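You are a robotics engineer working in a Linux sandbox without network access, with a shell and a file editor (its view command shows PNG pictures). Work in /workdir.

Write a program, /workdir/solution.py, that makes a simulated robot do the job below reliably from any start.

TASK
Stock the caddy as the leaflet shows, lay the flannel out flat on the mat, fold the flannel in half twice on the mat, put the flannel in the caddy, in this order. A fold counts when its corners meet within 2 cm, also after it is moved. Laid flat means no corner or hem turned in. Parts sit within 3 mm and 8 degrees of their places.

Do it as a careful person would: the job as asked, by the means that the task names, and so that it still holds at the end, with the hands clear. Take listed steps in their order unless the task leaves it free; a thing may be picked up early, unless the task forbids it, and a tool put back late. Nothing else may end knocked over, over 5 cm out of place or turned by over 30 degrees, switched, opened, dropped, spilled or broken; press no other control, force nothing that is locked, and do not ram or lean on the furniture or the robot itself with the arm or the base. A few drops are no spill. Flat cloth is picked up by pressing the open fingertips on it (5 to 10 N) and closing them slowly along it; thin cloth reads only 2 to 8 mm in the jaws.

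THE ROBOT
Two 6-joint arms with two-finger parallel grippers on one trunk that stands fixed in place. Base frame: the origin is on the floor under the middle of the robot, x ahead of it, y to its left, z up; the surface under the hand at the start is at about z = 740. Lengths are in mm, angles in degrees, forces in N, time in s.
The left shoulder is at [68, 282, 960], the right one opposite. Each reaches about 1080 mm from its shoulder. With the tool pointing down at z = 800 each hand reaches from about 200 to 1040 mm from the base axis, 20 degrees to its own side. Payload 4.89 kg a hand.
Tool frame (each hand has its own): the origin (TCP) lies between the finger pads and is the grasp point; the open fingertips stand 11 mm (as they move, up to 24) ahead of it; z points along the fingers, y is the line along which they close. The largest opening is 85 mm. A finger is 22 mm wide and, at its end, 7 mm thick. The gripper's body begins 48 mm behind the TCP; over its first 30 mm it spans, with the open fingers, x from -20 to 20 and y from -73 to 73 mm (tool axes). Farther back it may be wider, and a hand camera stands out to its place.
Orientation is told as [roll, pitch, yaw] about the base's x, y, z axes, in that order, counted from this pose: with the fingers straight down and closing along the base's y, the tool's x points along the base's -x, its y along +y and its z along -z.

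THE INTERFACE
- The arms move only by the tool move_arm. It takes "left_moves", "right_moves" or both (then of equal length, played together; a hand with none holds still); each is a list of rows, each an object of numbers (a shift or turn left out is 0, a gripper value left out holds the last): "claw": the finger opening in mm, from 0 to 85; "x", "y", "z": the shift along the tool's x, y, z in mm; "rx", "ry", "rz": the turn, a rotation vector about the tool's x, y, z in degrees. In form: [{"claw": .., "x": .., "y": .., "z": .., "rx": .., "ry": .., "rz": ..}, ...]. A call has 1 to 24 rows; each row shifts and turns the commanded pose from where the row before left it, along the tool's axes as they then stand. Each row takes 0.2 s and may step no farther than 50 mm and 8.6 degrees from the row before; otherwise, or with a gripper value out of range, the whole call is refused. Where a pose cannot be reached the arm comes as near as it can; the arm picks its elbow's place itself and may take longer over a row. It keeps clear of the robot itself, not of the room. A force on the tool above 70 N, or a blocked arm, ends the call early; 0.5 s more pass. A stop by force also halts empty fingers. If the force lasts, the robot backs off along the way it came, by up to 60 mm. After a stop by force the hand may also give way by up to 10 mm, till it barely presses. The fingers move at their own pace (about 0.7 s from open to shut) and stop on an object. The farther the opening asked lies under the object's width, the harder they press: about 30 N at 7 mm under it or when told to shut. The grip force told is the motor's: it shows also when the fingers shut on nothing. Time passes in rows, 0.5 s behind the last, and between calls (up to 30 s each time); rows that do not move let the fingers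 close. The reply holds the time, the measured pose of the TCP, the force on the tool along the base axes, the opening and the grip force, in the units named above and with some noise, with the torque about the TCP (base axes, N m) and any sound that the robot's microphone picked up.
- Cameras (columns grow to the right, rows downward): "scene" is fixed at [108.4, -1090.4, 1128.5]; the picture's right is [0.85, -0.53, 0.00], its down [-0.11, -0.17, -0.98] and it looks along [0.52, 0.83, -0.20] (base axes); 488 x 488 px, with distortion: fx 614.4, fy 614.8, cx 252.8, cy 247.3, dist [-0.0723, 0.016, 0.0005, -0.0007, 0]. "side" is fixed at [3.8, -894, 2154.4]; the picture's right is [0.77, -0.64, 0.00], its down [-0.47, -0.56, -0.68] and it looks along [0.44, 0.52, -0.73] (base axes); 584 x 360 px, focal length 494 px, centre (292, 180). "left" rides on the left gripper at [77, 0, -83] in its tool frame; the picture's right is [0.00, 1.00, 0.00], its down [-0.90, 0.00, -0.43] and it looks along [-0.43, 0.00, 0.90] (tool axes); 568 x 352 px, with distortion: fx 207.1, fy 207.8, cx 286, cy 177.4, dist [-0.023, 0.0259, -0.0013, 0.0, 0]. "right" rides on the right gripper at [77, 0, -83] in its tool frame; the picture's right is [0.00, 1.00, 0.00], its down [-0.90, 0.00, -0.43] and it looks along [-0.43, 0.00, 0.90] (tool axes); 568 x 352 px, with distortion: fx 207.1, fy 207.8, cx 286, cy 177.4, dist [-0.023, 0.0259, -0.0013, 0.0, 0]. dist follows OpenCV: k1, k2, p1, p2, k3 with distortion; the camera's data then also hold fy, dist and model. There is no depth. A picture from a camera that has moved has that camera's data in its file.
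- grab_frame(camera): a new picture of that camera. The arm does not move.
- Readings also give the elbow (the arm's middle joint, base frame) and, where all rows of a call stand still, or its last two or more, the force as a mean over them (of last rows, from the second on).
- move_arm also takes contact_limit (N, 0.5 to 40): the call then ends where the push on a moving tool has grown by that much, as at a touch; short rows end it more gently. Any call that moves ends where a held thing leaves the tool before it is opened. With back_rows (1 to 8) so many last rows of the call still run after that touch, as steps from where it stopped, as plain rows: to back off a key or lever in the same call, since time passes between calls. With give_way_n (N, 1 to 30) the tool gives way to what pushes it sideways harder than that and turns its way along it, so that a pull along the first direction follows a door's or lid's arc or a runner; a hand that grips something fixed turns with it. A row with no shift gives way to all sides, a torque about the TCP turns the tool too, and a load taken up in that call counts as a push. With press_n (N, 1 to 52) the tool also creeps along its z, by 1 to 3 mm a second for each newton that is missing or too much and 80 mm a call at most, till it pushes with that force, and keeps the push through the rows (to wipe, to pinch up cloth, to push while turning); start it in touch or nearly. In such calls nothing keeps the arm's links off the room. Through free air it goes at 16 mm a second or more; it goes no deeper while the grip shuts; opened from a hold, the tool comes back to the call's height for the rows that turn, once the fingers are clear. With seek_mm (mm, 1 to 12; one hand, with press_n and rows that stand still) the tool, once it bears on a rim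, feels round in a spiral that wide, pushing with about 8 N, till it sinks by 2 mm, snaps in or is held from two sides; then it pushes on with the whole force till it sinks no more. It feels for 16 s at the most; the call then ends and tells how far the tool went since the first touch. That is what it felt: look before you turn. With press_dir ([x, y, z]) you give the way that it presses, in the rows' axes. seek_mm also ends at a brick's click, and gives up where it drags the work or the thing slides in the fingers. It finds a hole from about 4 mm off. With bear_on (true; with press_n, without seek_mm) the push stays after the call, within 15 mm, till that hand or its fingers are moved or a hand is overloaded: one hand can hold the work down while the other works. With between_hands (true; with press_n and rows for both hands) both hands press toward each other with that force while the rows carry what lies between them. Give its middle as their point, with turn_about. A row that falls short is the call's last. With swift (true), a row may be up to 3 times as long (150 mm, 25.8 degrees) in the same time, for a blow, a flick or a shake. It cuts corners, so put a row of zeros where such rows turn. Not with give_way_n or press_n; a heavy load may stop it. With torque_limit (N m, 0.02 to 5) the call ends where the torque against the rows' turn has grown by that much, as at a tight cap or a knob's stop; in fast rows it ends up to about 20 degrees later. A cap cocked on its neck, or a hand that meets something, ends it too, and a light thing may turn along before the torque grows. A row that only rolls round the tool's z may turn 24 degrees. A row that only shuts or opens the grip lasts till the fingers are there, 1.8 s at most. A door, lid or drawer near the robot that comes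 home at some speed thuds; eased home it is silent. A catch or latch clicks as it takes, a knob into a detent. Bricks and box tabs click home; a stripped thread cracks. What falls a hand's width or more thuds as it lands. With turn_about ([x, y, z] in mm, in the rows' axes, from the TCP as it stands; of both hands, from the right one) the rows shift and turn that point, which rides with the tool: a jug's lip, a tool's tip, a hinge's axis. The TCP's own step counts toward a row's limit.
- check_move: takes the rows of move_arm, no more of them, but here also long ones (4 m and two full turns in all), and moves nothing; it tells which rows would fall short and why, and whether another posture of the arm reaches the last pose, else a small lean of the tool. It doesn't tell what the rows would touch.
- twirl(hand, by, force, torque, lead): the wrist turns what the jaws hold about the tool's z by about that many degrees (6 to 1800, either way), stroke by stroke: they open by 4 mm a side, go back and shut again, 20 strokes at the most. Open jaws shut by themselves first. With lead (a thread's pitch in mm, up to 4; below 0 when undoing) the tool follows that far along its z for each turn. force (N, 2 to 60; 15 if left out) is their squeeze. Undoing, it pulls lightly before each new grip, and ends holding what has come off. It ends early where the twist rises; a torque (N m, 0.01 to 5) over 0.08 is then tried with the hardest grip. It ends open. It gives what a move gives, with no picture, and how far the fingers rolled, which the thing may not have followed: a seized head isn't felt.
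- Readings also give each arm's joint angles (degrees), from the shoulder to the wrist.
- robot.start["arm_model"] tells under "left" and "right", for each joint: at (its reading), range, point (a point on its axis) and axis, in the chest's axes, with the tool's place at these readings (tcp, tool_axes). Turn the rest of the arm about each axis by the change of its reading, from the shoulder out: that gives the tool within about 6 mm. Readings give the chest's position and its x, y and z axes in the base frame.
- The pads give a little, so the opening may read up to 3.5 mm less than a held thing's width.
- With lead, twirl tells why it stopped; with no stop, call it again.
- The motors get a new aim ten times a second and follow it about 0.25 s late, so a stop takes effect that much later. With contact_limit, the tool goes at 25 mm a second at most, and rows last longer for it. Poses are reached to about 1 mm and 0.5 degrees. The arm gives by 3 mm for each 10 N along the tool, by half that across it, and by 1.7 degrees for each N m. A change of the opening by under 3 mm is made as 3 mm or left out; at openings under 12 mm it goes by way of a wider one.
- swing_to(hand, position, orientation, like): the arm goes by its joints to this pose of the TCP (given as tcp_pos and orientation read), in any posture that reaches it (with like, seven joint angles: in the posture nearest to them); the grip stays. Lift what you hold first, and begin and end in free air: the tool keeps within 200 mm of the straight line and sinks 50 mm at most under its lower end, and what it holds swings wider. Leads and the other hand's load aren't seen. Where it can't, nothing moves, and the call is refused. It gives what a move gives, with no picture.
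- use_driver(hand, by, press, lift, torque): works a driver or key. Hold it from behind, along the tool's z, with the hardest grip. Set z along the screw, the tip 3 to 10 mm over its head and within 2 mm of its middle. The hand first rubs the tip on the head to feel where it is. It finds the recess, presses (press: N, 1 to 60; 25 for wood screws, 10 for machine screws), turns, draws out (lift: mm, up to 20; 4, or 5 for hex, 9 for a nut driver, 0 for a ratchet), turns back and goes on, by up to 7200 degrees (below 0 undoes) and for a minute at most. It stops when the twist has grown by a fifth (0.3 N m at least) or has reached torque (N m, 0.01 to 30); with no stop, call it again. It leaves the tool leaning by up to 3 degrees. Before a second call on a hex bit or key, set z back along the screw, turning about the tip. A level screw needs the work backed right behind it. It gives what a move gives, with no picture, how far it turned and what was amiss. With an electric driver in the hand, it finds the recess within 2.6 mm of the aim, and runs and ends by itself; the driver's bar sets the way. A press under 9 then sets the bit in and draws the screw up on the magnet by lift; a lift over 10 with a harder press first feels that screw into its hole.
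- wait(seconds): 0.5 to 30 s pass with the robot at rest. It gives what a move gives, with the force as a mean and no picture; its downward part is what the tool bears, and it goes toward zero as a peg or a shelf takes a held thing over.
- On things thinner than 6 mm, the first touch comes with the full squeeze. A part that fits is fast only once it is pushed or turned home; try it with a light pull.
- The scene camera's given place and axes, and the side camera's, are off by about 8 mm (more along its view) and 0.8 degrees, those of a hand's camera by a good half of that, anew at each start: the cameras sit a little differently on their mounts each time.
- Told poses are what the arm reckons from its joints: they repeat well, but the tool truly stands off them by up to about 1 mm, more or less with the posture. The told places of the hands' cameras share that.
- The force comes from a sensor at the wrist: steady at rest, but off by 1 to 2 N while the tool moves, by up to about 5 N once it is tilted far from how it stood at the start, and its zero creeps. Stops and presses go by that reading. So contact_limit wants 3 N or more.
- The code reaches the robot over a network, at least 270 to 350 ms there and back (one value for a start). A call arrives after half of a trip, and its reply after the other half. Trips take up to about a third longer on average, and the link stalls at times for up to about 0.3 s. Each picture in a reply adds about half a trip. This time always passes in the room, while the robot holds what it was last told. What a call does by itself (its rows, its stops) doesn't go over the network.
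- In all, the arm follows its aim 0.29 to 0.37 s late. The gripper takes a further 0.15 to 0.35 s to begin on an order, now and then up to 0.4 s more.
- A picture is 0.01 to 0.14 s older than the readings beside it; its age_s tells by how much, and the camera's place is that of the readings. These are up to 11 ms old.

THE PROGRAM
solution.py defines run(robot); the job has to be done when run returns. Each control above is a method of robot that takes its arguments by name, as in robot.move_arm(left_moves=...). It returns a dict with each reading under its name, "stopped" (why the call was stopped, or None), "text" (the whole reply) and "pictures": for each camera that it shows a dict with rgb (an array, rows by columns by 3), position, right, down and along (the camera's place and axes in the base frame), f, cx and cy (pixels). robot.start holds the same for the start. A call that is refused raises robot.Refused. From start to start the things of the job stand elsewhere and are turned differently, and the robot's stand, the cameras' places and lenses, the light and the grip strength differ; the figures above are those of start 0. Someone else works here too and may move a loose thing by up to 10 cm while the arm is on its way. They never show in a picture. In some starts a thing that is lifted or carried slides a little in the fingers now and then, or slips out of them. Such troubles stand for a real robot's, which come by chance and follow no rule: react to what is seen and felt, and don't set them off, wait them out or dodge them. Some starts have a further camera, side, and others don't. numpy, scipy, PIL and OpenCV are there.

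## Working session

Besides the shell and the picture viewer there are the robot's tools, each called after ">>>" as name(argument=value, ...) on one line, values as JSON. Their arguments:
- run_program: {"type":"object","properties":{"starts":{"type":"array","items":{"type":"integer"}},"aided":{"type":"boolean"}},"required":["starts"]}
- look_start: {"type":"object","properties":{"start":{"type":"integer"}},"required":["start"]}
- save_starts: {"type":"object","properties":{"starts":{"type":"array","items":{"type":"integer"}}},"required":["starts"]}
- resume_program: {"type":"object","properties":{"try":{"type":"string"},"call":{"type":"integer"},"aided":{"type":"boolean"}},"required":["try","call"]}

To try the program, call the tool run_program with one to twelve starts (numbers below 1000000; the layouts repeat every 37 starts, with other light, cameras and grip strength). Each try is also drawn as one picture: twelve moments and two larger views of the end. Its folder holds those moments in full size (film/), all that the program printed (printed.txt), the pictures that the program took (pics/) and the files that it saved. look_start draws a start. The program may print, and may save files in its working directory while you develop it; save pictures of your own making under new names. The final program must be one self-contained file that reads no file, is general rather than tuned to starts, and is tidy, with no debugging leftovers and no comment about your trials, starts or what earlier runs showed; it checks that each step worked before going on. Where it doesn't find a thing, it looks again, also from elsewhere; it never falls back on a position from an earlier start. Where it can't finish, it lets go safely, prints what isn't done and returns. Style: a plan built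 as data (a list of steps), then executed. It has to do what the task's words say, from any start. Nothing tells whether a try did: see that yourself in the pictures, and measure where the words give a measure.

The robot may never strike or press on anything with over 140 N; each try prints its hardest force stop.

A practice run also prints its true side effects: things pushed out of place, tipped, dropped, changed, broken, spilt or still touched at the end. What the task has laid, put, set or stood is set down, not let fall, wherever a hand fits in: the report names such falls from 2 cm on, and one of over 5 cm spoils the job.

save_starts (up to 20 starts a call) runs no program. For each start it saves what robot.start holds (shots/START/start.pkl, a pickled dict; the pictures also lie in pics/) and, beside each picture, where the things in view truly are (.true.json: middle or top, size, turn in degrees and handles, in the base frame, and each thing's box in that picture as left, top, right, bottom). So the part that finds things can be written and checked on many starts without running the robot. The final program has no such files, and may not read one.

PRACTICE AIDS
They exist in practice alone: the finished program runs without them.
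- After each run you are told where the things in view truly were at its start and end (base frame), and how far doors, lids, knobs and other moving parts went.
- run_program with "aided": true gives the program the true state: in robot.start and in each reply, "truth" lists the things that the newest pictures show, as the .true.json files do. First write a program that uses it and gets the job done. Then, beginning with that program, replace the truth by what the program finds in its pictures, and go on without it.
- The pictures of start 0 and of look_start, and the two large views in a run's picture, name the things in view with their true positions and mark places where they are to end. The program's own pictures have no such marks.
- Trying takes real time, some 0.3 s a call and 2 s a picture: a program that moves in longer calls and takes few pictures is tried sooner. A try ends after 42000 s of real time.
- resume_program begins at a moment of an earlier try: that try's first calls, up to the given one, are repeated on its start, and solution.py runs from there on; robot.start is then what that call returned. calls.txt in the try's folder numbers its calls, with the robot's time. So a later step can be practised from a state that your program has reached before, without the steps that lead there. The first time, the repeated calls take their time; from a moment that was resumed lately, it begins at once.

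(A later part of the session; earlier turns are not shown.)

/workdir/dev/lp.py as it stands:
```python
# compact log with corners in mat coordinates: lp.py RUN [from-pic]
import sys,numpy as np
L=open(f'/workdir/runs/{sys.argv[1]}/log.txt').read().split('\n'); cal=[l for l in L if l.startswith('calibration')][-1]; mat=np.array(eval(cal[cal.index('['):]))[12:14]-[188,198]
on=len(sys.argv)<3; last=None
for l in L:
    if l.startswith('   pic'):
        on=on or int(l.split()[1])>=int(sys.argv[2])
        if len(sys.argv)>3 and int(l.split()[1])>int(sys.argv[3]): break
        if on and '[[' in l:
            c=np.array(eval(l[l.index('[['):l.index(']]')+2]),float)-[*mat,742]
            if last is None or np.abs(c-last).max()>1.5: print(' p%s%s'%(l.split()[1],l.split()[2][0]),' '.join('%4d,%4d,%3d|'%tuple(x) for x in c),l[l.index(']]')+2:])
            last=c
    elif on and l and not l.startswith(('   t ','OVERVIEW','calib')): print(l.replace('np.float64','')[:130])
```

```bash
cd /workdir; python dev/ls.py 050_start2 050_start7 050_start11 050_start16 050_start19 050_start21 050_start22; ls -la runs/049*/ | head -30; du -sh runs
```

```text
== 050_start2
         [lay ]
 269 p62   216, 311, 18|  137, 258,  1|   53, 167,  1|  194, 209,  1| 0.18 HEM 161.6 0.19 12.33
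         hL2.3 T298 hL2.3 T398 hR2.7 triangle hL2.7 edge
 433 p71   268, 296,  4|   28, 296,  3|   98,  -9,  9|  241,  25,  1| 0.58 HEM 310.63 0.62 19.24
         hL3.1 T404 !open_up<take_diagonal<draw_out<take<pinch_up
 489 p75   134,  -8, -1|  178, 199,  1|  347, 337, 11|  173, 204,  3| 0.44 HEM 305.72 0.45 39.86
         hL2.3 T292 hL2.3 T409 hR2.7 triangle hL2.7 edge
 648 p84    63,  33, 10|  239,  32, 16|  251, 333, 29|   25, 329, 12| 0.69 HEM 302.93 0.74 10.39
         hF2.1,2.7 fling
 720 p92    29,  47,  9|  329,  33,  7|  332, 345,  2|   18, 349, 12| 1.0 FLAT? 1.03 [316.2 313. 314.7 315.4] 10.1 [10.1 1. 3.4 0.8]
         IRON
 729 p93    27,  43, 16|  329,  33,  7|  332, 345,  2|   18, 349, 12| 1.0 FLAT? 1.03 [315.7 312.8 314.8 315.3] 8.65 [8.7 0.5 3.4 0.5]
         [fold] hF1.7,2.7
 791 p102  -47,  58, -9|  263,  46,  2|  266,  56,  4|  -45,  62, -7| 0.5 FOLDED [320.5 160.7 311.2 156.8] [8.3 8.3 2.9 7.8] 
         [fold] hF3.1,10.7
 834 p110  103,  43, 18|  104,  42,  1|  105,  45,  2|  106,  49, 19| 0.26 FOLDED [158.3 164.5 157.6 160.5] [8.4 8.4 2.3 3. ] 
         [see ] [put ] hF9.2,13.2
 908 p122  194,-232, 19|  180,-237,  5|  188,-242,  5|  197,-229, 19| 0.26 FOLDED [153.9 163.9 161.3 153.6] [6.9 6.9 3.7 3.7] 
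         [take]
== 050_start7
         [lay ]
 253 p56   303, 246, 12|  226, 189,  1|  146,  97,  1|  280, 165,  1| 0.17 HEM 167.78 0.19 19.04
         hL3.3 T411 hR2.7 triangle hL2.4 edge
 384 p63    83,   1,  8|  215,  31, 33|  244, 331, 13|   26, 307,  6| 0.64 HEM 307.2 0.67 12.22
         hF2.1,2.1 fling
 460 p71    14,  38,  9|  331,  37,  1|  326, 355,  1|    9, 353,  6| 1.0 FLAT? 1.03 [317.5 313.6 312.6 314.8] 3.39 [1.3 2.5 2.3 1.4]
         [fold] hF2.1,2.1
 523 p80   -38,  54,-10|  272,  52,  1|  271,  52,  3|  -39,  58, -6| 0.52 FOLDED [310. 159.5 320.3 157.1] [3.3 4.7 4.7 3.3] 
         [fold] hF9.9,3.3
 573 p90   111,  56, 12|  111,  59,  1|  108,  59,  3|  117,  59, 12| 0.26 FOLDED [165.4 162.7 161.6 157.8] [5.2 8.8 8.8 1.1] 
         [see ] [put ] hF4.8,6.3
 645 p102  204,-225, 18|  186,-210,  5|  205,-223,  6|  211,-219, 19| 0.27 FOLDED [166.9 163.1 156. 159.9] [7.4 7.5 2.3 2.1] 
         [take]
== 050_start11
         [lay ]
 236 p56   282, 327, 16|  229, 246,  1|  228, 124,  1|  305, 220,  1| 0.18 HEM 194.42 0.19 21.89
         hL2.0 T296 hL2.8 T312 hL4.8 T324 hL3.6 T396 hR2.0 triangle hL2.4 edge
 459 p69    24,  29,  1|  253,  31,  7|  257, 328, 19|   42, 341, 13| 0.7 HEM 310.11 0.71 11.46
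         hF2.0,8.0 hF1.6,2.0 fling
 556 p80    12,  36,  1|  322,  32,  1|  326, 349,  3|   14, 346, 12| 0.98 FLAT? 1.02 [311.3 313.6 316.2 313.8] 4.35 [3.7 4.1 1.9 4.4]
         [fold] hF2.0,2.4
 631 p91   -31,  81, 11|  272,  56,  4|  276,  51,  1|  -37,  63, -5| 0.51 FOLDED [311.5 158.4 319.4 157.9] [3.3 3.3 3.2 3.2] 
         [fold] hF2.4,3.2
 679 p101  108,  72,  7|  103,  58,  3|  105,  53,  1|  101,  52, 21| 0.26 FOLDED [152.1 162.5 159.8 159.4] [4. 3.7 3.7 3.3] 
         [see ] [put ] hF6.8,8.8
 752 p113  208,-219,  5|  205,-218,  5|  200,-225,  5|  193,-229, 22| 0.27 FOLDED [165.8 163.5 154.9 157.2] [11.5 11.5 3.6 1.4] 
         [take]
== 050_start16
         [lay ]
 230 p56   198, 323, 12|  153, 241,  1|  134, 116,  1|  221, 225,  7| 0.17 HEM 169.65 0.19 12.55
         hL3.6 T345 hL2.3 T424 hR2.7 triangle hL2.1 edge
 380 p65    61,   9,  1|  266,  38,  7|  223, 320, 43|   26, 319,  7| 0.69 HEM 306.59 0.72 11.1
         hF2.1,1.7 fling
 452 p73    21,  34,  1|  314,  44,  1|  327, 353,  5|   11, 350,  3| 0.99 FLAT? 1.03 [315.3 307.9 319.4 319.6] 12.16 [ 3.9 12.2 3.5 2.2]
         IRON
 461 p74    21,  34,  1|  315,  43,  1|  327, 353,  5|   11, 350,  3| 0.99 FLAT? 1.03 [314.2 307.4 321.1 319.3] 11.28 [ 3.9 11.3 4.6 2.1]
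         hR2.3 hL2.3 edge
 509 p77    38,  33,  9|  221,  29,  3|  231, 335,  3|   46, 346,  1| 0.79 HEM 309.26 0.82 5.89
         hF2.1,2.1 fling
 570 p84    13,  31,  8|  324,  31,  9|  328, 347,  6|   11, 346,  1| 0.99 FLAT? 1.05 [319.1 319.9 317.5 311.6] 3.89 [1. 3.8 3.9 1.6]
         [fold] hF2.1,2.1
 656 p96   266,  53,  5|  -47,  58, -3|  -48,  60, -2|  265,  50,  8| 0.5 FOLDED [316.7 160.2 317.2 159.1] [3.9 3.6 3.6 3.4] 
         [fold] hF2.3,2.7
 698 p104  105,  52,  3|  107,  48,  8|  114,  50,  9|  103,  49,  4| 0.26 FOLDED [161. 163.8 161.2 160.6] [2.3 4.2 4.2 1.8] 
         [see ] [put ] hF4.4,9.2
 771 p116  202,-222,  6|  203,-225, 11|  212,-222, 14|  210,-219,  8| 0.26 FOLDED [163.4 162. 157.6 156.1] [3.7 4.4 2.4 2.9] 
         [take]
== 050_start19
         [lay ]
 306 p68   224, 324,  8|  152, 262,  1|   98, 149,  1|  213, 241,  9| 0.17 HEM 184.47 0.18 15.32
         hL3.5 T320 hL4.3 T389 hR3.2 triangle hL2.3 edge
 471 p77    61, 341,  4|  226, 324,  4|  251,  48,  7|   76,  33,  1| 0.58 HEM 302.4 0.59 9.92
         hF2.0,1.7 fling
 532 p84    19,  36,  1|  304,  62,  1|  320, 343,  9|   13, 350,  2| 0.99 FLAT? 1.01 [314.1 309. 314.6 314.2] 17.22 [ 2. 17.2 9.2 3.4]
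         IRON
 542 p85    35,  27,  1|  314,  47,  5|  325, 335,  9|   23, 340,  3| 0.96 FLAT? 0.99 [307.4 310.7 309.5 311.1] 12.46 [ 0.9 12.5 9.7 2. ]
         hR2.3 hL2.3 edge
 592 p88    52,  37, 16|  217,  25,  3|  229, 315,  2|   58, 331,  4| 0.73 HEM 300.38 0.76 10.98
         hF2.0,2.0 fling
 655 p95    23,  37, 14|  296,  84,  1|  321, 351, 13|   14, 340,  1| 0.98 FLAT? 1.01 [314.4 312.4 313.4 314.8] 34.73 [ 4. 34.7 1.4 8.3]
         IRON
 664 p96    28,  34, 14|  299,  75,  1|  321, 351, 14|   15, 338,  1| 0.99 FLAT? 1.01 [312.9 315.8 312.6 314.9] 32.74 [ 5.1 32.7 1.4 8.8]
         hR2.3 hL3.2 edge
 721 p99    88,  12, 13|  218,  26,  3|  207, 329, 10|   52, 316,  1| 0.66 HEM 303.33 0.68 9.11
         hF2.0,2.9 fling
 783 p106   18,  42, 14|  321,  26,  1|  328, 337,  9|   17, 346,  1| 0.99 FLAT? 1.01 [305.4 310.8 317.7 316.3] 7.02 [6. 4.1 3.6 7. ]
         [fold] hF1.7,2.9
 873 p119  262,  56, 14|  259,  58,  9|  -39,  70,-19|  -39,  66,  5| 0.49 FOLDED [314.4 159.3 313.5 153. ] [6. 3.3 3.1 6.4] 
         [fold] hF2.3,2.3
 916 p127   99,  56, 10|  102,  61,  8|   92,  60, 29|   96,  54, 18| 0.26 FOLDED [152. 164. 161.5 157.8] [6.2 6.2 5.3 3.7] 
         [see ] [put ] hF4.3,10.7
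 991 p139  208,-220, 12|  201,-215, 11|  189,-226, 30|  193,-228, 21| 0.27 FOLDED [159.6 171.1 161.7 155.4] [9. 9. 8.1 3.7] 
         [take]
== 050_start21
         [lay ]
 244 p56   213, 375,  8|  191, 282,  1|  188, 138,  1|  267, 279,  1| 0.18 HEM 220.94 0.19 22.5
         hL1.6 T403 hR2.3 triangle hL2.0 edge
 374 p63   238,  31,  1|  234, 309, 43|   18, 296,  8|  115,   4,  1| 0.6 HEM 301.07 0.62 19.18
         hR2.9 hL2.0 edge
 422 p66    40,  26,  1|  227,  18, 10|  228, 321,  3|   68, 336,  1| 0.73 HEM 307.92 0.76 4.85
         hF1.6,1.6 fling
 499 p74    12,  29,  1|  326,  33,  8|  323, 346,  2|    8, 343,  1| 1.0 FLAT? 1.04 [314.8 316.3 319. 314.3] 5.61 [1.2 2. 5.6 3.1]
         [fold] hF1.6,2.0
 564 p83   -49,  58, -1|  263,  45, 10|  264,  49,  3|  -47,  58, -3| 0.51 FOLDED [319.6 157.9 314.7 159.9] [3.4 2.4 2.4 3. ] 
         [fold] hF2.3,2.3
 608 p91   115,  45,  4|  106,  44,  3|  106,  48,  1|  108,  42,  5| 0.26 FOLDED [164.8 161.3 159.3 162.1] [3.9 3.9 3.4 2.2] 
         [see ] [put ] hF5.6,8.1
 680 p103  214,-221,  7|  211,-220,  6|  200,-220,  5|  203,-228,  8| 0.28 FOLDED [160.5 161.6 161.7 159.3] [7.5 7.5 2.9 2.1] 
         [take]
== 050_start22
         [lay ]
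 239 p56   222, 286, 11|  147, 229,  1|   91, 121,  1|  188, 160,  1| 0.18 HEM 172.48 0.18 8.84
         hL2.8 T325 hL1.6 T397 hR3.6 triangle hL2.4 edge
 398 p65    35, 313,  5|   94,   7,  1|  254,  43,  1|  251, 332, 10| 0.6 HEM 307.83 0.62 8.27
         hF2.0,2.8 fling
 475 p73    21,  43,  1|  326,  35,  5|  322, 347,  4|   12, 351,  2| 0.99 FLAT? 1.03 [317.3 312.7 316.1 315. ] 7.94 [7.9 6.7 5.6 1.5]
         [fold] hF1.6,1.6
 543 p82   266,  57, 12|  -41,  73,  4|  -45,  63, -7|  263,  59,  2| 0.5 FOLDED [316. 159.5 313.1 157.4] [7. 4.8 4. 7. ] 
         [fold] hF2.4,2.4
 586 p90   104,  56,  6|  100,  64, 10|   99,  52, 16|  103,  59,  1| 0.26 FOLDED [158.9 162.6 161.4 159.7] [7. 7. 6. 3.8] 
         [see ] [put ] hF4.0,8.4
 661 p102  195,-225,  5|  197,-220,  9|  190,-233, 14|  186,-221,  5| 0.26 FOLDED [162.1 161.4 160.7 160.7] [4.1 7.6 7.6 3.3] 
         [take]
total 13712
drwxr-xr-x   2 agent agent     4096 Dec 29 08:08 .
drwxr-xr-x 190 agent agent     4096 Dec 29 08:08 ..
-rw-r--r--   1 agent agent     3790 Jan  1  1970 calls.txt
-rw-r--r--   1 agent agent  1026971 Jan  1  1970 film.png
-rw-r--r--   1 agent agent     8905 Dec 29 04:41 log.txt
-rw-r--r--   1 agent agent 12887340 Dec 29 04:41 pics.pkl
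-rw-r--r--   1 agent agent        0 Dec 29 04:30 printed.txt
-rw-r--r--   1 agent agent    94474 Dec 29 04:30 solution.py
3.1G	runs
```

```bash
cd /workdir; for s in 2 7 11 16 19 21 22 6; do echo "== $s"; n=$(grep -n "STEP fold the flannel in half again" runs/050_start$s/log.txt | head -1 | cut -d: -f1); p=$(tail -n +$n runs/050_start$s/log.txt | grep -m1 "   pic" | awk '{print $2}'); python dev/lp.py 050_start$s $p $((p+20)) | grep -v "^ENDS\|^STEP\|^refit\|^caddy" | cut -c1-100 | head -22; done
```

```text
== 2
 p103l  -47,  58, -9|  263,  46,  2|  266,  56,  4|  -45,  62, -7|  756.0 0.5
HOLDS faces 3.1 10.7 [28.4 27.4]
 p104l  -48,  60, 15|  262,  46,  2|  263,  51,  3|  -49,  61, 16|  764.0 0.5
 p106r   51,  60, 89|  104,  42,  1|  105,  47,  2|   53,  61, 90|  832.0 0.26
LOWER [107.5  44.8] [109.5 201.8] [(3.0), (1.0)]
 p108l   88,  46, 43|  104,  42,  1|  105,  47,  2|   89,  48, 44|  786.0 0.26
 p110l  103,  43, 18|  104,  42,  1|  105,  45,  2|  106,  49, 19|  761.0 0.26
FOLDED [158.3 164.5 157.6 160.5] [8.4 8.4 2.3 3. ] [[-47.0, 46.0], [111.0, 37.0], [111.0, 202.0], [-
HOLDS faces 9.2 13.2 [18. 27.]
 p115l   94,  39, 16|   98,  39,  1|   98,  40,  3|   97,  45, 18|  766.0 0.25
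 p117l  169,  40, 16|  158,  38,  1|  161,  29,  1|  167,  39, 16|  783.0 0.23
 p119s  142,  44, 78|  121,  42, 73|  128,  27, 79|  143,  42, 77|  960.0 0.07
 p120l  192,-233, 19|  179,-238,  5|  186,-243,  5|  195,-231, 20|  784.0 0.23
STOWED
 p122l  194,-232, 19|  180,-237,  5|  188,-242,  5|  197,-229, 19|  770.0 0.26
FOLDED [153.9 163.9 161.3 153.6] [6.9 6.9 3.7 3.7] [[-95.0, -76.0], [58.0, -97.0], [75.0, 66.0], [-8
== 7
 p81l  -38,  54,-10|  272,  52,  1|  271,  52,  3|  -39,  58, -6|  751.0 0.52
HOLDS faces 9.9 3.3 [19.1 20.1]
 p82l  -39,  55, 12|  271,  54,  1|  268,  54,  3|  -43,  59, 17|  761.0 0.51
 p84r   50,  54, 78|  113,  59,  1|  110,  59,  3|   53,  58, 82|  828.0 0.27
LOWER [113.5  59.6] [113.5 216.6] [(1.0), (0.0)]
 p86r   50,  55, 79|  111,  60,  1|  108,  59,  3|   52,  59, 83|  828.0 0.27
LOWER [110.5  59.6] [109.5 216.6] [(1.0), (0.0)]
 p88l   97,  56, 34|  111,  60,  1|  108,  59,  3|  100,  60, 37|  782.0 0.25
 p90l  111,  56, 12|  111,  59,  1|  108,  59,  3|  117,  59, 12|  761.0 0.26
FOLDED [165.4 162.7 161.6 157.8] [5.2 8.8 8.8 1.1] [[-46.0, 61.0], [119.0, 53.0], [122.0, 216.0], [-
HOLDS faces 4.8 6.3 [9. 9.]
 p95l  103,  56, 11|  109,  59,  1|  106,  58,  3|  110,  60, 13|  761.0 0.25
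 p97l  175,  56, 13|  159,  71,  1|  174,  58,  2|  182,  62, 13|  780.0 0.24
 p99s  138,  58, 64|   96,  79, 68|  113,  57, 56|  129,  61, 56|  957.0 0.06
 p100l  204,-225, 19|  186,-210,  5|  205,-223,  6|  210,-219, 19|  781.0 0.25
STOWED
== 11
 p92l  -31,  81, 11|  272,  56,  4|  276,  51,  1|  -37,  63, -5|  757.0 0.51
HOLDS faces 2.4 3.2 [12. 13.]
 p93l  -36,  85, 10|  272,  55,  4|  275,  51,  1|  -37,  63,  8|  752.0 0.51
 p95r   50,  86, 73|  114,  58,  4|  118,  53,  1|   50,  64, 75|  818.0 0.29
LOWER [118.5  53. ] [121.5 211. ] [(1.0), (1.0)]
 p97r   50,  86, 73|  101,  58,  4|  105,  54,  1|   50,  64, 75|  818.0 0.27
LOWER [105.5  53. ] [107.5 211. ] [(1.4), (0.0)]
 p99l   98,  75, 27|  103,  59,  3|  105,  54,  1|   97,  53, 29|  772.0 0.25
 p101l  108,  72,  7|  103,  58,  3|  105,  53,  1|  101,  52, 21|  763.0 0.26
FOLDED [152.1 162.5 159.8 159.4] [4.  3.7 3.7 3.3] [[-46.0, 56.0], [106.0, 47.0], [114.0, 210.0], [-
HOLDS faces 6.8 8.8 [15. 22.]
 p106l  108,  68,  4|  103,  58,  3|  105,  53,  1|   94,  53, 21|  766.0 0.25
 p108l  179,  60,  3|  177,  60,  1|  175,  53,  1|  164,  49, 19|  786.0 0.24
 p110s  129,  61, 59|  123,  62, 60|  122,  53, 59|  146,  53, 78|  961.0 0.07
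 p111l  207,-220,  5|  205,-218,  5|  200,-225,  5|  192,-229, 22|  784.0 0.24
STOWED
== 16
 p97l  266,  53,  5|  -47,  58, -3|  -48,  60, -2|  265,  50,  8|  751.0 0.5
HOLDS faces 2.3 2.7 [23.9 22.9]
 p98l  265,  53,  6|  -45,  59, 16|  -46,  60, 19|  263,  50,  8|  761.0 0.5
 p100r  105,  52,  5|   54,  59, 86|   55,  60, 86|  103,  49,  7|  828.0 0.26
LOWER [107.5  52.6] [108.5 209.6] [(2.8), (1.0)]
 p102l  105,  52,  4|   94,  51, 41|   96,  53, 41|  103,  49,  7|  784.0 0.26
 p104l  105,  52,  3|  107,  48,  8|  114,  50,  9|  103,  49,  4|  756.0 0.26
FOLDED [161.  163.8 161.2 160.6] [2.3 4.2 4.2 1.8] [[-48.0, 52.0], [113.0, 46.0], [117.0, 210.0], [-
HOLDS faces 4.4 9.2 [13.2 20.2]
 p109l  105,  52,  3|  102,  50,  7|  112,  52, 10|  103,  49,  5|  760.0 0.26
 p111l  178,  54,  2|  175,  50,  6|  185,  54, 10|  183,  56,  4|  780.0 0.24
 p113s  137,  56, 59|  144,  50, 69|  150,  56, 58|  143,  57, 57|  957.0 0.07
 p114l  201,-222,  6|  203,-225, 11|  212,-222, 14|  210,-220,  8|  779.0 0.24
STOWED
FOLDED [163.4 162.  157.6 156.1] [3.7 4.4 2.4 2.9] [[-88.0, -76.0], [75.0, -80.0], [73.0, 82.0], [-8
== 19
 p120l  262,  56, 14|  259,  58,  9|  -39,  70,-19|  -39,  66,  5|  759.0 0.49
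HOLDS faces 2.3 2.3 [28.1 26.1]
 p121l  256,  55, 17|  259,  59, 10|  -35,  73,  8|  -33,  62, 11|  762.0 0.49
 p123r   97,  58, 16|  100,  62, 10|   49,  74, 75|   48,  60, 75|  828.0 0.25
LOWER [106.5  59. ] [107.5 214. ] [(8.5), (1.4)]
 p125l   98,  57, 16|  100,  62, 10|   85,  67, 30|   79,  56, 35|  783.0 0.26
 p127l   99,  56, 10|  102,  61,  8|   92,  60, 29|   96,  54, 18|  771.0 0.26
FOLDED [152.  164.  161.5 157.8] [6.2 6.2 5.3 3.7] [[-47.0, 61.0], [104.0, 50.0], [115.0, 214.0], [-
HOLDS faces 4.3 10.7 [21.9 28.9]
 p132l   99,  56, 10|  101,  61,  8|   87,  58, 27|   92,  53, 17|  769.0 0.26
 p134l  179,  63, 11|  175,  67,  9|  160,  56, 27|  164,  54, 18|  782.0 0.24
 p136s  134,  64, 56|  128,  71, 59|  147,  54, 79|  140,  54, 74|  957.0 0.07
 p137l  208,-220, 13|  201,-215, 11|  189,-227, 30|  192,-229, 21|  782.0 0.24
STOWED
FOLDED [159.6 171.1 161.7 155.4] [9.  9.  8.1 3.7] [[-89.0, -78.0], [70.0, -89.0], [73.0, 82.0], [-8
== 21
 p84l  -49,  58, -1|  263,  45, 10|  264,  49,  3|  -47,  58, -3|  752.0 0.51
HOLDS faces 2.3 2.3 [25.4 23.4]
 p85l  -46,  59, 20|  262,  46, 10|  264,  49,  3|  -44,  59, 17|  762.0 0.5
 p87r   56,  60, 88|  104,  44,  9|  106,  48,  2|   55,  60, 87|  830.0 0.27
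LOWER [108.5  47.5] [111.5 202.5] [(3.6), (1.0)]
 p89l   96,  47, 42|  105,  44,  9|  106,  48,  3|   95,  47, 42|  784.0 0.25
 p91l  115,  45,  4|  106,  44,  3|  106,  48,  1|  108,  42,  5|  760.0 0.26
FOLDED [164.8 161.3 159.3 162.1] [3.9 3.9 3.4 2.2] [[-48.0, 45.0], [117.0, 41.0], [117.0, 202.0], [-
HOLDS faces 5.6 8.1 [ 8. 15.]
 p96l  113,  48,  4|  106,  44,  4|  106,  48,  2|  100,  43,  6|  763.0 0.26
 p98l  183,  46,  5|  181,  46,  3|  174,  45,  2|  172,  40,  5|  782.0 0.24
 p100s  137,  49, 53|  135,  48, 55|  127,  46, 59|  134,  42, 69|  958.0 0.06
 p101l  214,-221,  7|  211,-220,  6|  200,-221,  5|  202,-228,  8|  782.0 0.25
STOWED
FOLDED [160.5 161.6 161.7 159.3] [7.5 7.5 2.9 2.1] [[-89.0, -80.0], [72.0, -85.0], [77.0, 76.0], [-8
== 22
 p83l  266,  57, 12|  -41,  73,  4|  -45,  63, -7|  263,  59,  2|  756.0 0.5
HOLDS faces 2.4 2.4 [28.1 26.1]
 p84l  263,  56,  9|  -39,  74, 12|  -44,  63, 14|  263,  59,  2|  761.0 0.5
 p86r  103,  55,  9|   50,  75, 77|   52,  64, 84|  103,  59,  2|  830.0 0.25
LOWER [105.5  53.3] [107.5 210.3] [(5.0), (1.0)]
 p88l  104,  56,  8|   86,  66, 31|   88,  56, 38|  103,  59,  1|  783.0 0.26
 p90l  104,  56,  6|  100,  64, 10|   99,  52, 16|  103,  59,  1|  762.0 0.26
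FOLDED [158.9 162.6 161.4 159.7] [7.  7.  6.  3.8] [[-50.0, 55.0], [109.0, 47.0], [115.0, 210.0], [-
HOLDS faces 4.0 8.4 [18.1 28.1]
 p95l  104,  56,  6|  100,  64, 10|   95,  52, 15|  103,  59,  1|  765.0 0.25
 p97l  165,  54,  6|  161,  62, 12|  159,  47, 18|  160,  59,  7|  787.0 0.23
 p99s  106,  53, 60|  111,  67, 68|  116,  50, 73|  100,  61, 64|  964.0 0.06
 p100l  194,-225,  8|  196,-220, 11|  188,-233, 17|  186,-221,  7|  788.0 0.23
STOWED
 p102l  195,-225,  5|  197,-220,  9|  190,-233, 14|  186,-221,  5|  776.0 0.26
FOLDED [162.1 161.4 160.7 160.7] [4.1 7.6 7.6 3.3] [[-100.0, -78.0], [62.0, -89.0], [76.0, 72.0], [-
== 6
 p85l  266,  49, 16|  -39,  57,-11|  -35,  53,-14|  268,  55,  1|  758.0 0.5
HOLDS faces 3.2 10.8 [23.8 24.8]
 p86l  263,  49, 14|  -41,  59,  7|  -31,  56,  1|  268,  55,  1|  758.0 0.5
 p88r  101,  42, 13|   47,  59, 80|   44,  57, 69|  106,  48,  1|  827.0 0.26
LOWER [107.5  47. ] [110.5 202.1] [(2.2), (3.2)]
 p90l  101,  42, 14|   85,  51, 35|   81,  48, 24|  106,  48,  1|  781.0 0.26
 p92l  101,  42, 11|  102,  52, 25|   93,  50, 26|  106,  48,  1|  768.0 0.26
FOLDED [162.9 164.1 160.2 160.9] [11.5 11.5  5.6  2.3] [[-50.0, 48.0], [113.0, 36.0], [114.0, 200.0]
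HOLDS faces 9.2 9.9 [17.8 26.8]
 p97l  101,  42, 12|   99,  55, 26|   89,  51, 25|  106,  48,  1|  768.0 0.25
 p99l  198,  92,  4|  205, 104, 18|  160,  53, 13|  141,  65,  3|  782.0 0.26
 p101s  134, 106, 25|  148, 123, 33|  148,  59, 82|  102,  65, 65|  957.0 0.08
 p102l  228,-166,  9|  235,-143, 21|  192,-219, 16|  185,-210,  5|  782.0 0.27
STOWED
FOLDED [182.9 196.1 173.6 146.6] [26.9 26.9 19.6  3.3] [[-95.0, -73.0], [88.0, -80.0], [85.0, 116.0]
MISHAP run:1822 < stow:1774 < check_folds:1725
```

```bash
cd /workdir; for v in 8 9 10 11; do echo "=== v$v"; sed -n '/def stow/,$p' dev/f_fold_v$v.txt | grep -v "#D"| cut -c1-170; done
```

```text
=== v8
    def stow(self, corners):
        """Take the folded flannel by its fold, and lay it in the caddy's tray."""
        ends = self.near_ends(corners[[0, 3]])
        place, tilt = line_between(*ends), V["tilt"]
            self.choose_grips(norm(ends[1] - ends[0]) - 40, ((-8.0, -90.0), (V["toe"], -90.0)))
        self.go(self.hem_path(place, [(V["bite"] - 19, rise, tilt) for rise in (130, 40, 10)]), claw=dict.fromkeys(self.grips, 38))
            self.one_sided(dict.fromkeys(self.grips, 1), (38, 30, 22, 14, 0))
        tray = self.bench.in_caddy(TRAY_MIDDLE)
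        tray = at_height(carried(np.linalg.inv(self.mat), at_height(tray, MAT_TOP)), tray[2] - self.bench.mat[2])
        self.carry(self.hem_path(place, ((35, 28, 0), (57, 78, 5), (106, 149, 15), (111, 194, 15))), step=25)
        self.carry(self.hem_path(tray, LAY_IN_TRAY), step=20)
        self.release_hem(tray, *LAY_IN_TRAY[-1], -15)
        self.go({"right": [PARKED["right"]], "left": [self.reaching("left", at_height(tray[:2] + (40, 0), 200), 0.0)]}, claw={"left": 85})
        self.rig.look("left")
=== v9
    def stow(self, corners):
        """Take the folded flannel by its fold, and lay it in the caddy's tray."""
        ends = self.near_ends(corners[[0, 3]])
        place, tilt = line_between(*ends), V["tilt"]
            self.choose_grips(norm(ends[1] - ends[0]) - 40, ((-8.0, -90.0), (V["toe"], -90.0)))
        self.go(self.hem_path(place, [(V["bite"] - 19, rise, tilt) for rise in (130, 40, 10)]), claw=dict.fromkeys(self.grips, 38))
            self.one_sided(dict.fromkeys(self.grips, 1), (38, 30, 22, 14, 0))
        tray = self.bench.in_caddy(TRAY_MIDDLE)
        tray = at_height(carried(np.linalg.inv(self.mat), at_height(tray, MAT_TOP)), tray[2] - self.bench.mat[2])
        self.carry(self.hem_path(place, ((35, 28, 0), (57, 78, 5), (106, 149, 15), (111, 194, 15))), step=25)
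        self.carry(self.hem_path(tray, LAY_IN_TRAY), step=20)
        self.release_hem(tray, *LAY_IN_TRAY[-1], -15)
        self.go({"right": [PARKED["right"]], "left": [self.reaching("left", at_height(tray[:2] + (40, 0), 200), 0.0)]}, claw={"left": 85})
        self.rig.look("left")
=== v10
    def stow(self, corners):
        """Take the folded flannel by the faces of all its layers, and lay it in the caddy's tray."""
        place = self.take_by_faces(corners[[0, 3]], ((0.0, -90.0), (35.0, -90.0)), 4)[0]
        tray = self.bench.in_caddy(TRAY_MIDDLE)
        tray = at_height(carried(np.linalg.inv(self.mat), at_height(tray, MAT_TOP)), tray[2] - self.bench.mat[2])
        self.carry(self.hem_path(place, ((50, 100, 40), (100, 160, 25), (130, 194, 15))), step=25)
        self.carry(self.hem_path(tray, LAY_IN_TRAY), step=20)
        self.release_hem(tray, LAY_IN_TRAY[-1], -16, 4)
        self.go({"right": [PARKED["right"]], "left": [self.reaching("left", at_height(tray[:2] + (40, 0), 200), 0.0)]}, claw={"left": 85})
        self.rig.look("left")
=== v11
    def stow(self, corners):
        """Take the folded flannel by the faces of all its layers, and lay it in the caddy's tray."""
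        place = self.take_by_faces(corners[[0, 3]], ((0.0, -90.0), (35.0, -90.0)), 4)[0]
        tray = self.bench.in_caddy(TRAY_MIDDLE)
        tray = at_height(carried(np.linalg.inv(self.mat), at_height(tray, MAT_TOP)), tray[2] - self.bench.mat[2])
        self.carry(self.hem_path(place, ((50, 100, 40), (100, 160, 25), (130, 194, 15))), step=25)
        self.carry(self.hem_path(tray, LAY_IN_TRAY), step=20)
        self.release_hem(tray, LAY_IN_TRAY[-1], -16, 4)
        self.go({"right": [PARKED["right"]], "left": [self.reaching("left", at_height(tray[:2] + (40, 0), 200), 0.0)]}, claw={"left": 85})
        self.rig.look("left")
```

```bash
cd /workdir; sed -n '/^LAY_HALF/,/def stow/p' dev/f_fold_v10.txt | grep -v "#D"| cut -c1-190; ls runs | awk -F_ '{print $1}' | uniq -c | tail -22 | tr '\n' ';'
```

```text
LAY_HALF = ((48, 297, 0), (27, 279, -3), (-48, 258, -10), (-156, 224, -22), (-206, 190, -30), (-213, 155, -30), (-76, 64, -20))
LAY_IN_TRAY = ((66, 194, 15), (90, 184, 15), (90, 184, 15), (90, 144, 15), (72, 121, 15), (29, 91, 18), (-22, 49, 24), (-50, 18, 27))


class Folder(Spreader):
    """Folds the flannel and puts it away."""

    def lower_hem(self, place, width):
        """The right and left end of the hem that lies about at this place, with the cloth behind it, as the hands see them."""
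        tips = {hand: Tip(placed((0, SIDE[hand] * width / 2), place), place[2] - 135 * SIDE[hand]) for hand in HANDS[::-1]}
        outlines = {hand: self.outline(hand, tip.point, 110) for hand, tip in tips.items()}
        ends = np.array([tip.squared(outlines[hand]) for hand, tip in tips.items()])
        return ends

    def fold(self, corners, layers, toes, near):
        """Lift the flannel by its near hem, lay its free half down toward the left, and bring the hem back onto the free one."""
        start, width, bites = self.take_by_faces(corners, [(toe, 90.0) for toe in toes], layers)
        place = np.array([near + 6 / layers + width / 2, MARGIN + 4, -90.0])
        top = np.array([70.0, start[1], 0.0])
        self.follow([self.hem_at(start, 55, 157, 40), self.hem_at(top, 0, 318, 20)]
                    + [self.hem_at(top + share * (place - top), 45 * share, 318, 20 * (1 - share)) for share in (0.25, 0.5, 0.75, 1.0)], step=30)
        for last in (False, False, True):
            self.carry(self.hem_path(place, [(48, 318, 0)] * 4 + list(LAY_HALF)), step=25)
            ends = self.lower_hem(place, width)
            miss = near - 1 - ends[0, 0]
            if abs(miss) < 7 or last:
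                break
            self.carry(self.hem_path(place, [(-43, 183, -10)]))
            place[0] += 0.75 * miss
        goal = line_between(*ends + np.outer(bites + V["short%d" % layers], (0, 1)))
        self.carry(self.hem_path(goal, ((-35, 36, -25), (0, 13 + 3 * layers, -27))), step=15)
        self.release_hem(goal, (0, 13 + 3 * layers, -27), 20, layers)
        return self.folded()

    def fold_once(self, ends):
        return self.fold(ends, 1, (26.0, 35.0), BRINK - OVERHANG)

    def fold_again(self, corners):
        return self.fold(corners[[0, 3]], 2, (-12.0, 35.0), 6.0 if V["push"] else BRINK - OVERHANG)

    def folded(self):
        corners = square_of(self.overview())
        return corners

    def push(self, corners):
        far, way = corners[1:3].mean(axis=0), BRINK - OVERHANG - corners[[0, 3], 0].mean()

        def at(ahead, rise):
            return self.reaching("left", at_height(far + (PAD_WIDTH / 2 + ahead, 0), rise), 0.0, tip_ahead(85))

        self.go({"left": [at(14, 80), at(14, 20), at(14, 2)]}, claw={"left": 85})
        self.go({"left": [at(14, 1.5), at(way - 4, 1.5), at(way + 10, 2), at(way + 10, 30)]}, step=8)
        return corners + (way, 0)

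    def stow(self, corners):
      1 029;      1 030;      1 031;      1 032;      1 033;      1 034;      1 035;      1 036;      1 037;     12 038;      1 039;      1 040;     12 041;     12 042;     12 043;      1 044;      1 045;      1 046;      1 047;      1 048;      1 049;     12 050;
```

```bash
cd /workdir; cat src/d_bench.py | sed -n 1,140p
```

```text
# ---------------------------------------------------------------- the things

TABLE = 740.0
MAT_SIZE, MAT_TOP = (376.0, 396.0), TABLE + 2
CADDY_SIZE, WALL_TOP, RACK_TOP, PIN_TOP = (300.0, 236.0), TABLE + 31, TABLE + 27.7, TABLE + 48
TRAY_MIDDLE, TRAY_FLOOR, SOCKET_FLOOR = (-32.0, 0.0), TABLE + 6, TABLE + 8
SLOTS = [(118.0, 94.0), (118.0, 58.0), (118.0, 22.0)]
PINS = [(118.0, -14.0), (118.0, -48.0)]
RECESS = (118.0, -90.0)
WOOD = (0.32, -0.43)
TABS = [(u + end, v) for u, v in SLOTS for end in (-22.5, 22.5)]


def caddy_shape(spacing):
    tray = prism(rectangle((-32, 0), (236, 236), 0.2), TABLE, WALL_TOP, spacing)
    rack = prism(rectangle((118, 0), (64, 236), 0.2), TABLE, RACK_TOP, spacing)
    return np.vstack([tray[tray[:, 0] < 80], rack[rack[:, 0] > 92]])


MAT_SHAPE = prism(rectangle((0, 0), MAT_SIZE, 6), TABLE, MAT_TOP, 20)
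CADDY_SHAPE = caddy_shape(14)
RACK_SHAPE = np.vstack([caddy_shape(6), marking(circle(38.4) + RECESS, RACK_TOP)]
                       + [marking(rectangle(tab, (7, 22), 0.2), RACK_TOP) for tab in TABS])
STANCES = (np.eye(3), turn_matrix("y", 90), turn_matrix("z", 90) @ turn_matrix("x", 90))
LABEL_HALF, LID, BEVEL = 73.0, 10.0, 0.25


class Kind(NamedTuple):
    """A sort of part. Its frame lies in its middle, with z upward when it stands; its tone is relative to the table's."""
    name: str
    size: tuple
    tone: tuple
    seat_level: float

    @property
    def round(self):
        return self.size[0] == self.size[1]

    @property
    def core(self):
        """The stretch of its axis that has the tone."""
        return (self.size[2] / 2 - LID if self is POT else -self.size[2] / 2), self.size[2] / 2

    def extent(self, stance):
        return np.abs(STANCES[stance] @ self.size)

    def frame(self, place, level, stance=0):
        return level_frame(place, level + self.extent(stance)[2] / 2) @ frame(np.zeros(3), STANCES[stance])

    def block_round(self, own):
        """The upright box round a part that has this frame."""
        yaw = bearing(own[:, np.argmin(np.abs(own[2, :3]))])
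        size = np.abs(turn_matrix("z", -yaw) @ own[:3, :3]) @ self.size
        return Block(at_height(own[:, 3], yaw), size[:2], own[2, 3] + size[2] / 2, 1.0, own[2, 3] - size[2] / 2)

    @lru_cache
    def shape(self):
        outline = circle(self.size[0]) if self.round else rectangle((0, 0), self.size[:2], 1.5)
        shape = prism(outline, *self.core, 4.5, crease=True)
        if self is POT:
            seam = shape[:, 8] == -1
            shape[seam, 6:9], shape[seam, 12] = shape[seam, 9:12], True
            body = prism(0.98 * outline, -self.size[2] / 2, self.core[0], 4.5)
            shape = np.vstack([shape, body[body[:, 8] != 1]])
        shape[:, :3] -= BEVEL * np.abs(shape[:, 8:9]) * (shape[:, 6:9] + shape[:, 9:12])
        return shape


STICKS = (Kind("red stick", (30.0, 20.0, 62.0), (0.87, -0.24, -0.47), SOCKET_FLOOR),
          Kind("green stick", (30.0, 20.0, 62.0), (-0.21, -0.55, 0.15), SOCKET_FLOOR),
          Kind("white stick", (30.0, 20.0, 62.0), (0.18, -0.16, 0.65), SOCKET_FLOOR))
DRUM = Kind("felt drum", (26.0, 26.0, 28.0), (0.21, -0.29, 0.54), RACK_TOP)
POT = Kind("polish pot", (36.0, 36.0, 48.0), (0.18, -0.16, -0.55), SOCKET_FLOOR)


class Part:
    """A part: its kind, its seat in the caddy's frame, and where and how it was last seen at rest."""

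    def __init__(self, kind, seat):
        self.kind, self.seat, self.seated = kind, seat, False
        self.place, self.level, self.stance = None, TABLE, 0

    @property
    def frame(self):
        return self.kind.frame(self.place, self.level, self.stance)

    @property
    def block(self):
        size = self.kind.extent(self.stance)
        rounding = size[0] / 2 if self.kind.round and self.stance == 0 else 0.0
        return Block(self.place, size[:2] - 2 * rounding, self.level + size[2], rounding)


# ---------------------------------------------------------------- seeing the things

def likeness(tones, wanted, shade=0.0):
    """How like the wanted tone the tones are (0 to 1); they may be darker by the shade."""
    misses = tones - wanted
    misses[..., 2] -= np.clip(misses[..., 2], -shade, 0)
    return np.exp(-0.5 * ((misses / (np.array([0.06, 0.06, 0.25]) + 0.12 * np.abs(wanted))) ** 2).sum(axis=-1))


def grid(middle, half, cell, z):
    x, y = np.meshgrid(*[c + np.arange(-h, h + 1e-6, cell) for c, h in zip(middle[:2], half)], indexing="ij")
    return np.dstack([x, y, np.full_like(x, z)])


def layers(views, images, points, blocks=()):
    """What each view's image shows at a two-dimensional array of points; NaN where it does not see them."""
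    return np.array([np.where(in_sight(view, points, blocks), view.sample(image, points), np.nan) for view, image in zip(views, images)])


def mean_seen(values, axis=None):
    return np.nansum(values, axis=axis) / (np.isfinite(values).sum(axis=axis) + 0.3)


def contrast(image, inner, outer):
    return cv2.filter2D(image, -1, inner / inner.sum() - outer / outer.sum(), borderType=cv2.BORDER_REPLICATE)


def bare_table(views):
    """For each view, the silhouette of all that hides the blue table top."""
    points, silhouettes = grid((800, 50), (200, 550), 8.0, TABLE), []
    for own in ([view for view in views if view.hand == hand] for hand in HANDS):
        blues = [view.tones[..., 1] - view.tones[..., 0] for view in own]
        level = np.percentile(np.concatenate([view.sample(blue, points)[view.shows(points)] for view, blue in zip(own, blues)]), 92)
        silhouettes += [Silhouette(view, (blue - level + 0.3) / 0.18) for view, blue in zip(own, blues)]
    return silhouettes


def footprint(views, size):
    """The rough place of a rectangle of this size that hides the table top; None if there is none."""
    points, plain = grid((850, 100), (380, 700), 4.0, TABLE), bare_table(views)
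    bare = np.sort(np.nan_to_num(layers(plain, [view.outside for view in plain], points)), axis=0)[-2]
    best = (0.4, None)
    for yaw in np.arange(-30.0, 31.0, 2.0):
        gap = Block(np.array([0, 0, yaw]), size, 0).gap(grid((0, 0), (280, 280), 4.0, 0))
        score = contrast(bare, np.abs(gap - 6) < 7, np.abs(gap + 14) < 13)
```

```bash
cd /workdir; for r in 041 042 043; do echo "#### $r"; grep -c "def push" runs/${r}_start*/solution.py | head -1; for d in runs/${r}_start*; do n=$(basename $d); python dev/lp.py $n 2>/dev/null | grep -A12 "^FOLDED" | grep "^ p\|^FOLDED\|^HOLDS\|STOWED" > /tmp/x.txt; a=$(grep -n "HOLDS faces" /tmp/x.txt | tail -1 | cut -d: -f1); [ -n "$a" ] && { echo "$n $(sed -n "${a}p" /tmp/x.txt | cut -c1-40)"; python dev/lp.py $n | grep "^ p" | tail -4 | cut -c1-72; }; done 2>&1 | head -42; done
```

```text
#### 041
runs/041_start0/solution.py:0
041_start8 HOLDS faces 2.1 1.6
 p31l  -36,  47,-12|  270,  23,  2|  270,  23,  7|  -41,  46, -2|  753.0
 p33s   88,  49, 99|  176,  28,  2|  178,  28,  6|   95,  47,104|  848.0
 p36l  168,  51, 23|  176,  28,  1|  178,  27,  3|  177,  48, 28|  770.0
 p38s  192,  51, 20|  176,  28,  1|  178,  27,  4|  201,  46, 15|  762.0
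#### 042
runs/042_start0/solution.py:0
042_start5 HOLDS faces 3.0 1.9 [12.1 19.1]
 p57l  165,  70, 20|  161,  52, 11|  153,  46,  1|   58, 217, 12|  771.0
 p58s  155,  61, 74|  151,  54, 67|  104,  72, 54|  152, 208,183|  960.0
 p59l  197,-224, 21|  199,-233, 15|  180,-221,  5|  102, -74, 23|  782.0
 p61l  197,-219, 20|  199,-228, 15|  179,-217,  5|   95, -73, 23|  777.0
#### 043
runs/043_start0/solution.py:0
043_start0 HOLDS faces 2.5 2.5 [21.7 24.7]
 p40l  152,  43,  1|  151,  43, 10|  159,  41,  8|  152,  48,  6|  763.0
 p43l  152,  43,  1|  145,  41, 10|  155,  40,  9|  152,  47,  7|  763.0
 p44s  101,  47, 40|  147,  61, 89|  117,  72, 44|  106,  53, 41|  949.0
 p45l  212,-221,  5|  189,-207, 13|  220,-204, 10|  220,-216, 10|  788.0
043_start1 HOLDS faces 2.5 2.5 [22.2 24.2]
 p41l  153,  37,  1|  139,  33,  9|  154,  35, 10|  147,  36,  2|  771.0
 p42s  105,  61, 35|  128,  58, 66|  128,  61, 51|  114,  75, 48|  954.0
 p43l  181,-206,  5|  195,-212, 20|  179,-201, 15|  208,-197,  5|  789.0
 p44l  178,-207,  5|  189,-214, 17|  182,-203, 15|  205,-199,  5|  780.0
043_start13 HOLDS faces 3.9 2.8 [19. 21.]
 p50l  152,  54, 10|  153,  58,  1|  145,  52, 16|  153,  50, 11|  762.0
 p53l  152,  54, 10|  153,  58,  1|  138,  50, 14|  152,  51, 12|  774.0
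 p54s  114,  55, 43|   89,  86, 35|  140,  55, 63|  122,  52, 44|  946.0
 p55l  220,-214, 18|  196,-187,  9|  205,-220, 28|  222,-216, 21|  785.0
043_start15 HOLDS faces 2.4 2.8 [20.7 21.7]
 p38l  160,  45,  5|  158,  44,  4|  156,  38,  6|  174,  43,  6|  768.0
 p39s  111,  71, 39|  108,  80, 43|  115,  71, 58|  120,  69, 37|  950.0
 p40l  215,-188,  5|  181,-176, 15|  201,-217,  5|  218,-209,  5|  781.0
 p41l  216,-188,  5|  181,-176, 15|  197,-220,  5|  220,-208,  5|  780.0
043_start18 HOLDS faces 2.4 2.4 [27. 26.]
 p50r  327, 340, 30|  179,  95, 10|   35,  87, 24|  194, 227,  1|  791.0
 p52l   -2, 438, -1|  181, 199, 21|   13,   8,  8|  188, 266, 17|  763.0
 p53l   91, 426,  0|  218, 149, 16|   13,   8,  8|  211, 243, 14|  767.0
 p55l    2, 279,  1|  218, 292, 45|  228,  19, 11|   62, -12, -1|  787.0
043_start3 HOLDS faces 2.4 2.8 [21.9 20.9]
 p48l  135,  28, 12|  159,  41, 13|  153,  46,  4|  157,  50,  3|  766.0
 p49s  140,  40, 74|  134,  48, 47|  128,  49, 42|   98,  59, 42|  951.0
 p50l  190,-239, 21|  217,-228, 24|  219,-221, 19|  196,-209,  5|  775.0
 p52l  190,-241, 19|  217,-229, 23|  219,-222, 18|  195,-209,  5|  773.0
043_start6 HOLDS faces 2.3 2.8 [27.8 20.8]
 p61l  142,  47,  8|  163,  78,  1|  151,  64, 17|  152,  69,  1|  771.0
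 p62s   96,  92, 38|  116, 104, 39|  123,  65, 65|  102, 114, 34|  949.0
 p63l  184,-205,  5|  210,-182,  7|  200,-213, 10|  195,-163,  5|  800.0
 p64l  180,-207,  5|  207,-184,  5|  196,-214,  9|  191,-164,  5|  796.0
043_start8 HOLDS faces 2.3 2.3 [26.2 28.2]
 p37l  137,  21,  7|  147,  31,  1|  148,  37,  4|  150,  28,  5|  768.0
 p38s  124,  28, 76|   98,  39, 44|  117,  35, 45|  118,  40, 60|  955.0
 p39l  193,-235, 12|  214,-223,  5|  220,-222, 11|  207,-222, 11|  779.0
 p41l  184,-240, 10|  211,-224,  5|  217,-224, 11|  202,-225, 10|  765.0
043_start9 HOLDS faces 2.4 2.9 [22.8 22.8]
 p38l  144,  44,  1|  164,  36,  1|  158,  36,  4|  148,  51,  1|  759.0
```

```bash
cd /workdir; for r in 042 043; do echo "#### $r"; sed -n '/^class Folder/,/^def run\|^PLAN/p' runs/${r}_start0/solution.py | grep -v "#D" | grep -n "def \|place = \|place, \|return self.fold" | cut -c1-200 | head -16; done; for s in 0 1 3 5 6 8 9 13 14 15 18 24; do echo "042_start$s: $(python dev/lp.py 042_start$s | grep -c FOLDED)"; done | tr '\n' ' '; python dev/lp.py 042_start5 30 | cut -c1-110 | tail -32
```

```text
#### 042
4:    def lower_hem(self, place, width):
5:        """The right and left end of the hem that lies about at this place, with the cloth behind it, as the hands see them."""
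11:    def fold_once(self, corners):
14:        place = np.array([BRINK - OVERHANG + 8 + width / 2, MARGIN + 4, -90.0])
19:            self.carry(self.hem_path(place, [(48, 318, 0)] * 4 + list(LAY_ONCE)), step=25)
20:            ends = self.lower_hem(place, width)
24:            self.carry(self.hem_path(place, [(-43, 183, -10)]))
29:        return self.folded()
31:    def fold_again(self, corners):
34:        place = np.array([0.0, start[1], 0.0])
35:        self.carry(self.hem_path(place, ((1, 137, 40), (-20, 208, 35), (13, 178, 5), (45, 150, 0))), step=25)
44:        return self.folded()
46:    def folded(self):
50:    def stow(self, corners):
53:        place, tilt = line_between(*ends), V["tilt"]
55:        self.go(self.hem_path(place, [(V["bite"] - 19, rise, tilt) for rise in (130, 40, 10)]), claw=dict.fromkeys(self.grips, 38))
#### 043
4:    def lower_hem(self, place, width):
5:        """The right and left end of the hem that lies about at this place, with the cloth behind it, as the hands see them."""
11:    def fold_once(self, ends):
14:        place = np.array([BRINK - OVERHANG + 8 + width / 2, MARGIN + 4, -90.0])
19:            self.carry(self.hem_path(place, [(48, 318, 0)] * 4 + list(LAY_ONCE)), step=25)
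20:            ends = self.lower_hem(place, width)
24:            self.carry(self.hem_path(place, [(-43, 183, -10)]))
29:        return self.folded()
31:    def fold_again(self, corners):
34:        place = np.array([0.0, start[1], 0.0])
35:        self.carry(self.hem_path(place, ((1, 137, 40), (-20, 208, 35), (13, 178, 5), (45, 150, 0))), step=25)
44:        return self.folded()
46:    def folded(self):
50:    def stow(self, corners):
53:        place, tilt = line_between(*ends), V["tilt"]
55:        self.go(self.hem_path(place, [(V["bite"] - 19, rise, tilt) for rise in (130, 40, 10)]), claw=dict.fromkeys(self.grips, 38))
042_start0: 0 042_start1: 0 042_start3: 0 042_start5: 2 042_start6: 0 042_start8: 0 042_start9: 0 042_start13: 0 042_start14: 0 042_start15: 0 042_start18: 0 042_start24: 0  p31l   17,  30, 17|   12, 352, 27|  321, 333,  1|  305,  19, 11|  769.0 0.97
 p33l    0,  37,  2|    6, 349,  5|  321, 333,  1|  305,  19, 11|  756.0 0.99
FLAT? 1.03 [306.5 314.6 319.5 316.6] 5.0 [0.9 0.6 5.  3.8]
 p34r  -33,  37, -7|  -40, 348,  0|  273, 340,  1|  262,  24, 11|  754.0 0.97
ENDS [-35.1  33.1] [-38.2 346.6]
 p36r  -35,  37,-26|  -45, 347, -2|  266, 339,  1|  253,  24, 11|  753.0 0.96
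ENDS [-41.5  32.5] [-43.8 346.7]
 p38r  -35,  37,-26|  -46, 347,-10|  265, 339,  1|  253,  24, 11|  753.0 0.96
ENDS [-42.2  32.7] [-44.9 347.5]
HOLDS faces 1.9 1.9 [17.9 15.2]
 p40s  -30, 128, 60|  276, 117, 71|  243,  38,  1|  -53,  85,-32|  817.0 0.5
LOWER [-71.5  74. ] [250.3  43. ] [(12.6), (5.0)]
 p43s  -13, 128, 57|  295, 120, 70|  263,  40,  1|  -47,  80,  9|  815.0 0.52
LOWER [-46.5  72. ] [270.3  44. ] [(6.7), (4.5)]
 p46l  -36,  94, 15|  260,  65, 26|  263,  40,  1|  -47,  80,  9|  771.0 0.46
 p48l  -35,  48, -8|  266,  51, 16|  264,  40,  1|  -48,  75, -4|  771.0 0.49
FOLDED [322.7 133.2 314.4 174.4] [[-50.0, 48.0], [273.0, 48.0], [279.0, 181.0], [-33.0, 222.0]]
ENDS [-46.1  47. ] [-39.1 215. ]
HOLDS faces 3.0 1.9 [12.1 19.1]
 p50s   44,  60,164|  156,  56, 14|  154,  46,  1|    6, 215, 74|  906.0 0.26
LOWER [160.2  59. ] [168. 192.]
 p52l  130,  72, 33|  156,  55, 14|  153,  46,  1|   71, 221, 40|  782.0 0.25
 p54l  152,  70, 28|  156,  54, 13|  153,  46,  1|   64, 218, 37|  779.0 0.26
FOLDED [148.6 182.9 156.  160.6] [[11.0, 56.0], [160.0, 48.0], [174.0, 230.0], [19.0, 217.0]]
ENDS [16.9 53.6] [ 19.9 222.6]
 p56l  155,  69, 25|  156,  53, 13|  153,  46,  1|   61, 218, 18|  768.0 0.26
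HOLDS stow 9.2 3.0
 p57l  165,  70, 20|  161,  52, 11|  153,  46,  1|   58, 217, 12|  771.0 0.24
 p58s  155,  61, 74|  151,  54, 67|  104,  72, 54|  152, 208,183|  960.0 0.09
 p59l  197,-224, 21|  199,-233, 15|  180,-221,  5|  102, -74, 23|  782.0 0.24
STOWED
 p61l  197,-219, 20|  199,-228, 15|  179,-217,  5|   95, -73, 23|  777.0 0.26
```

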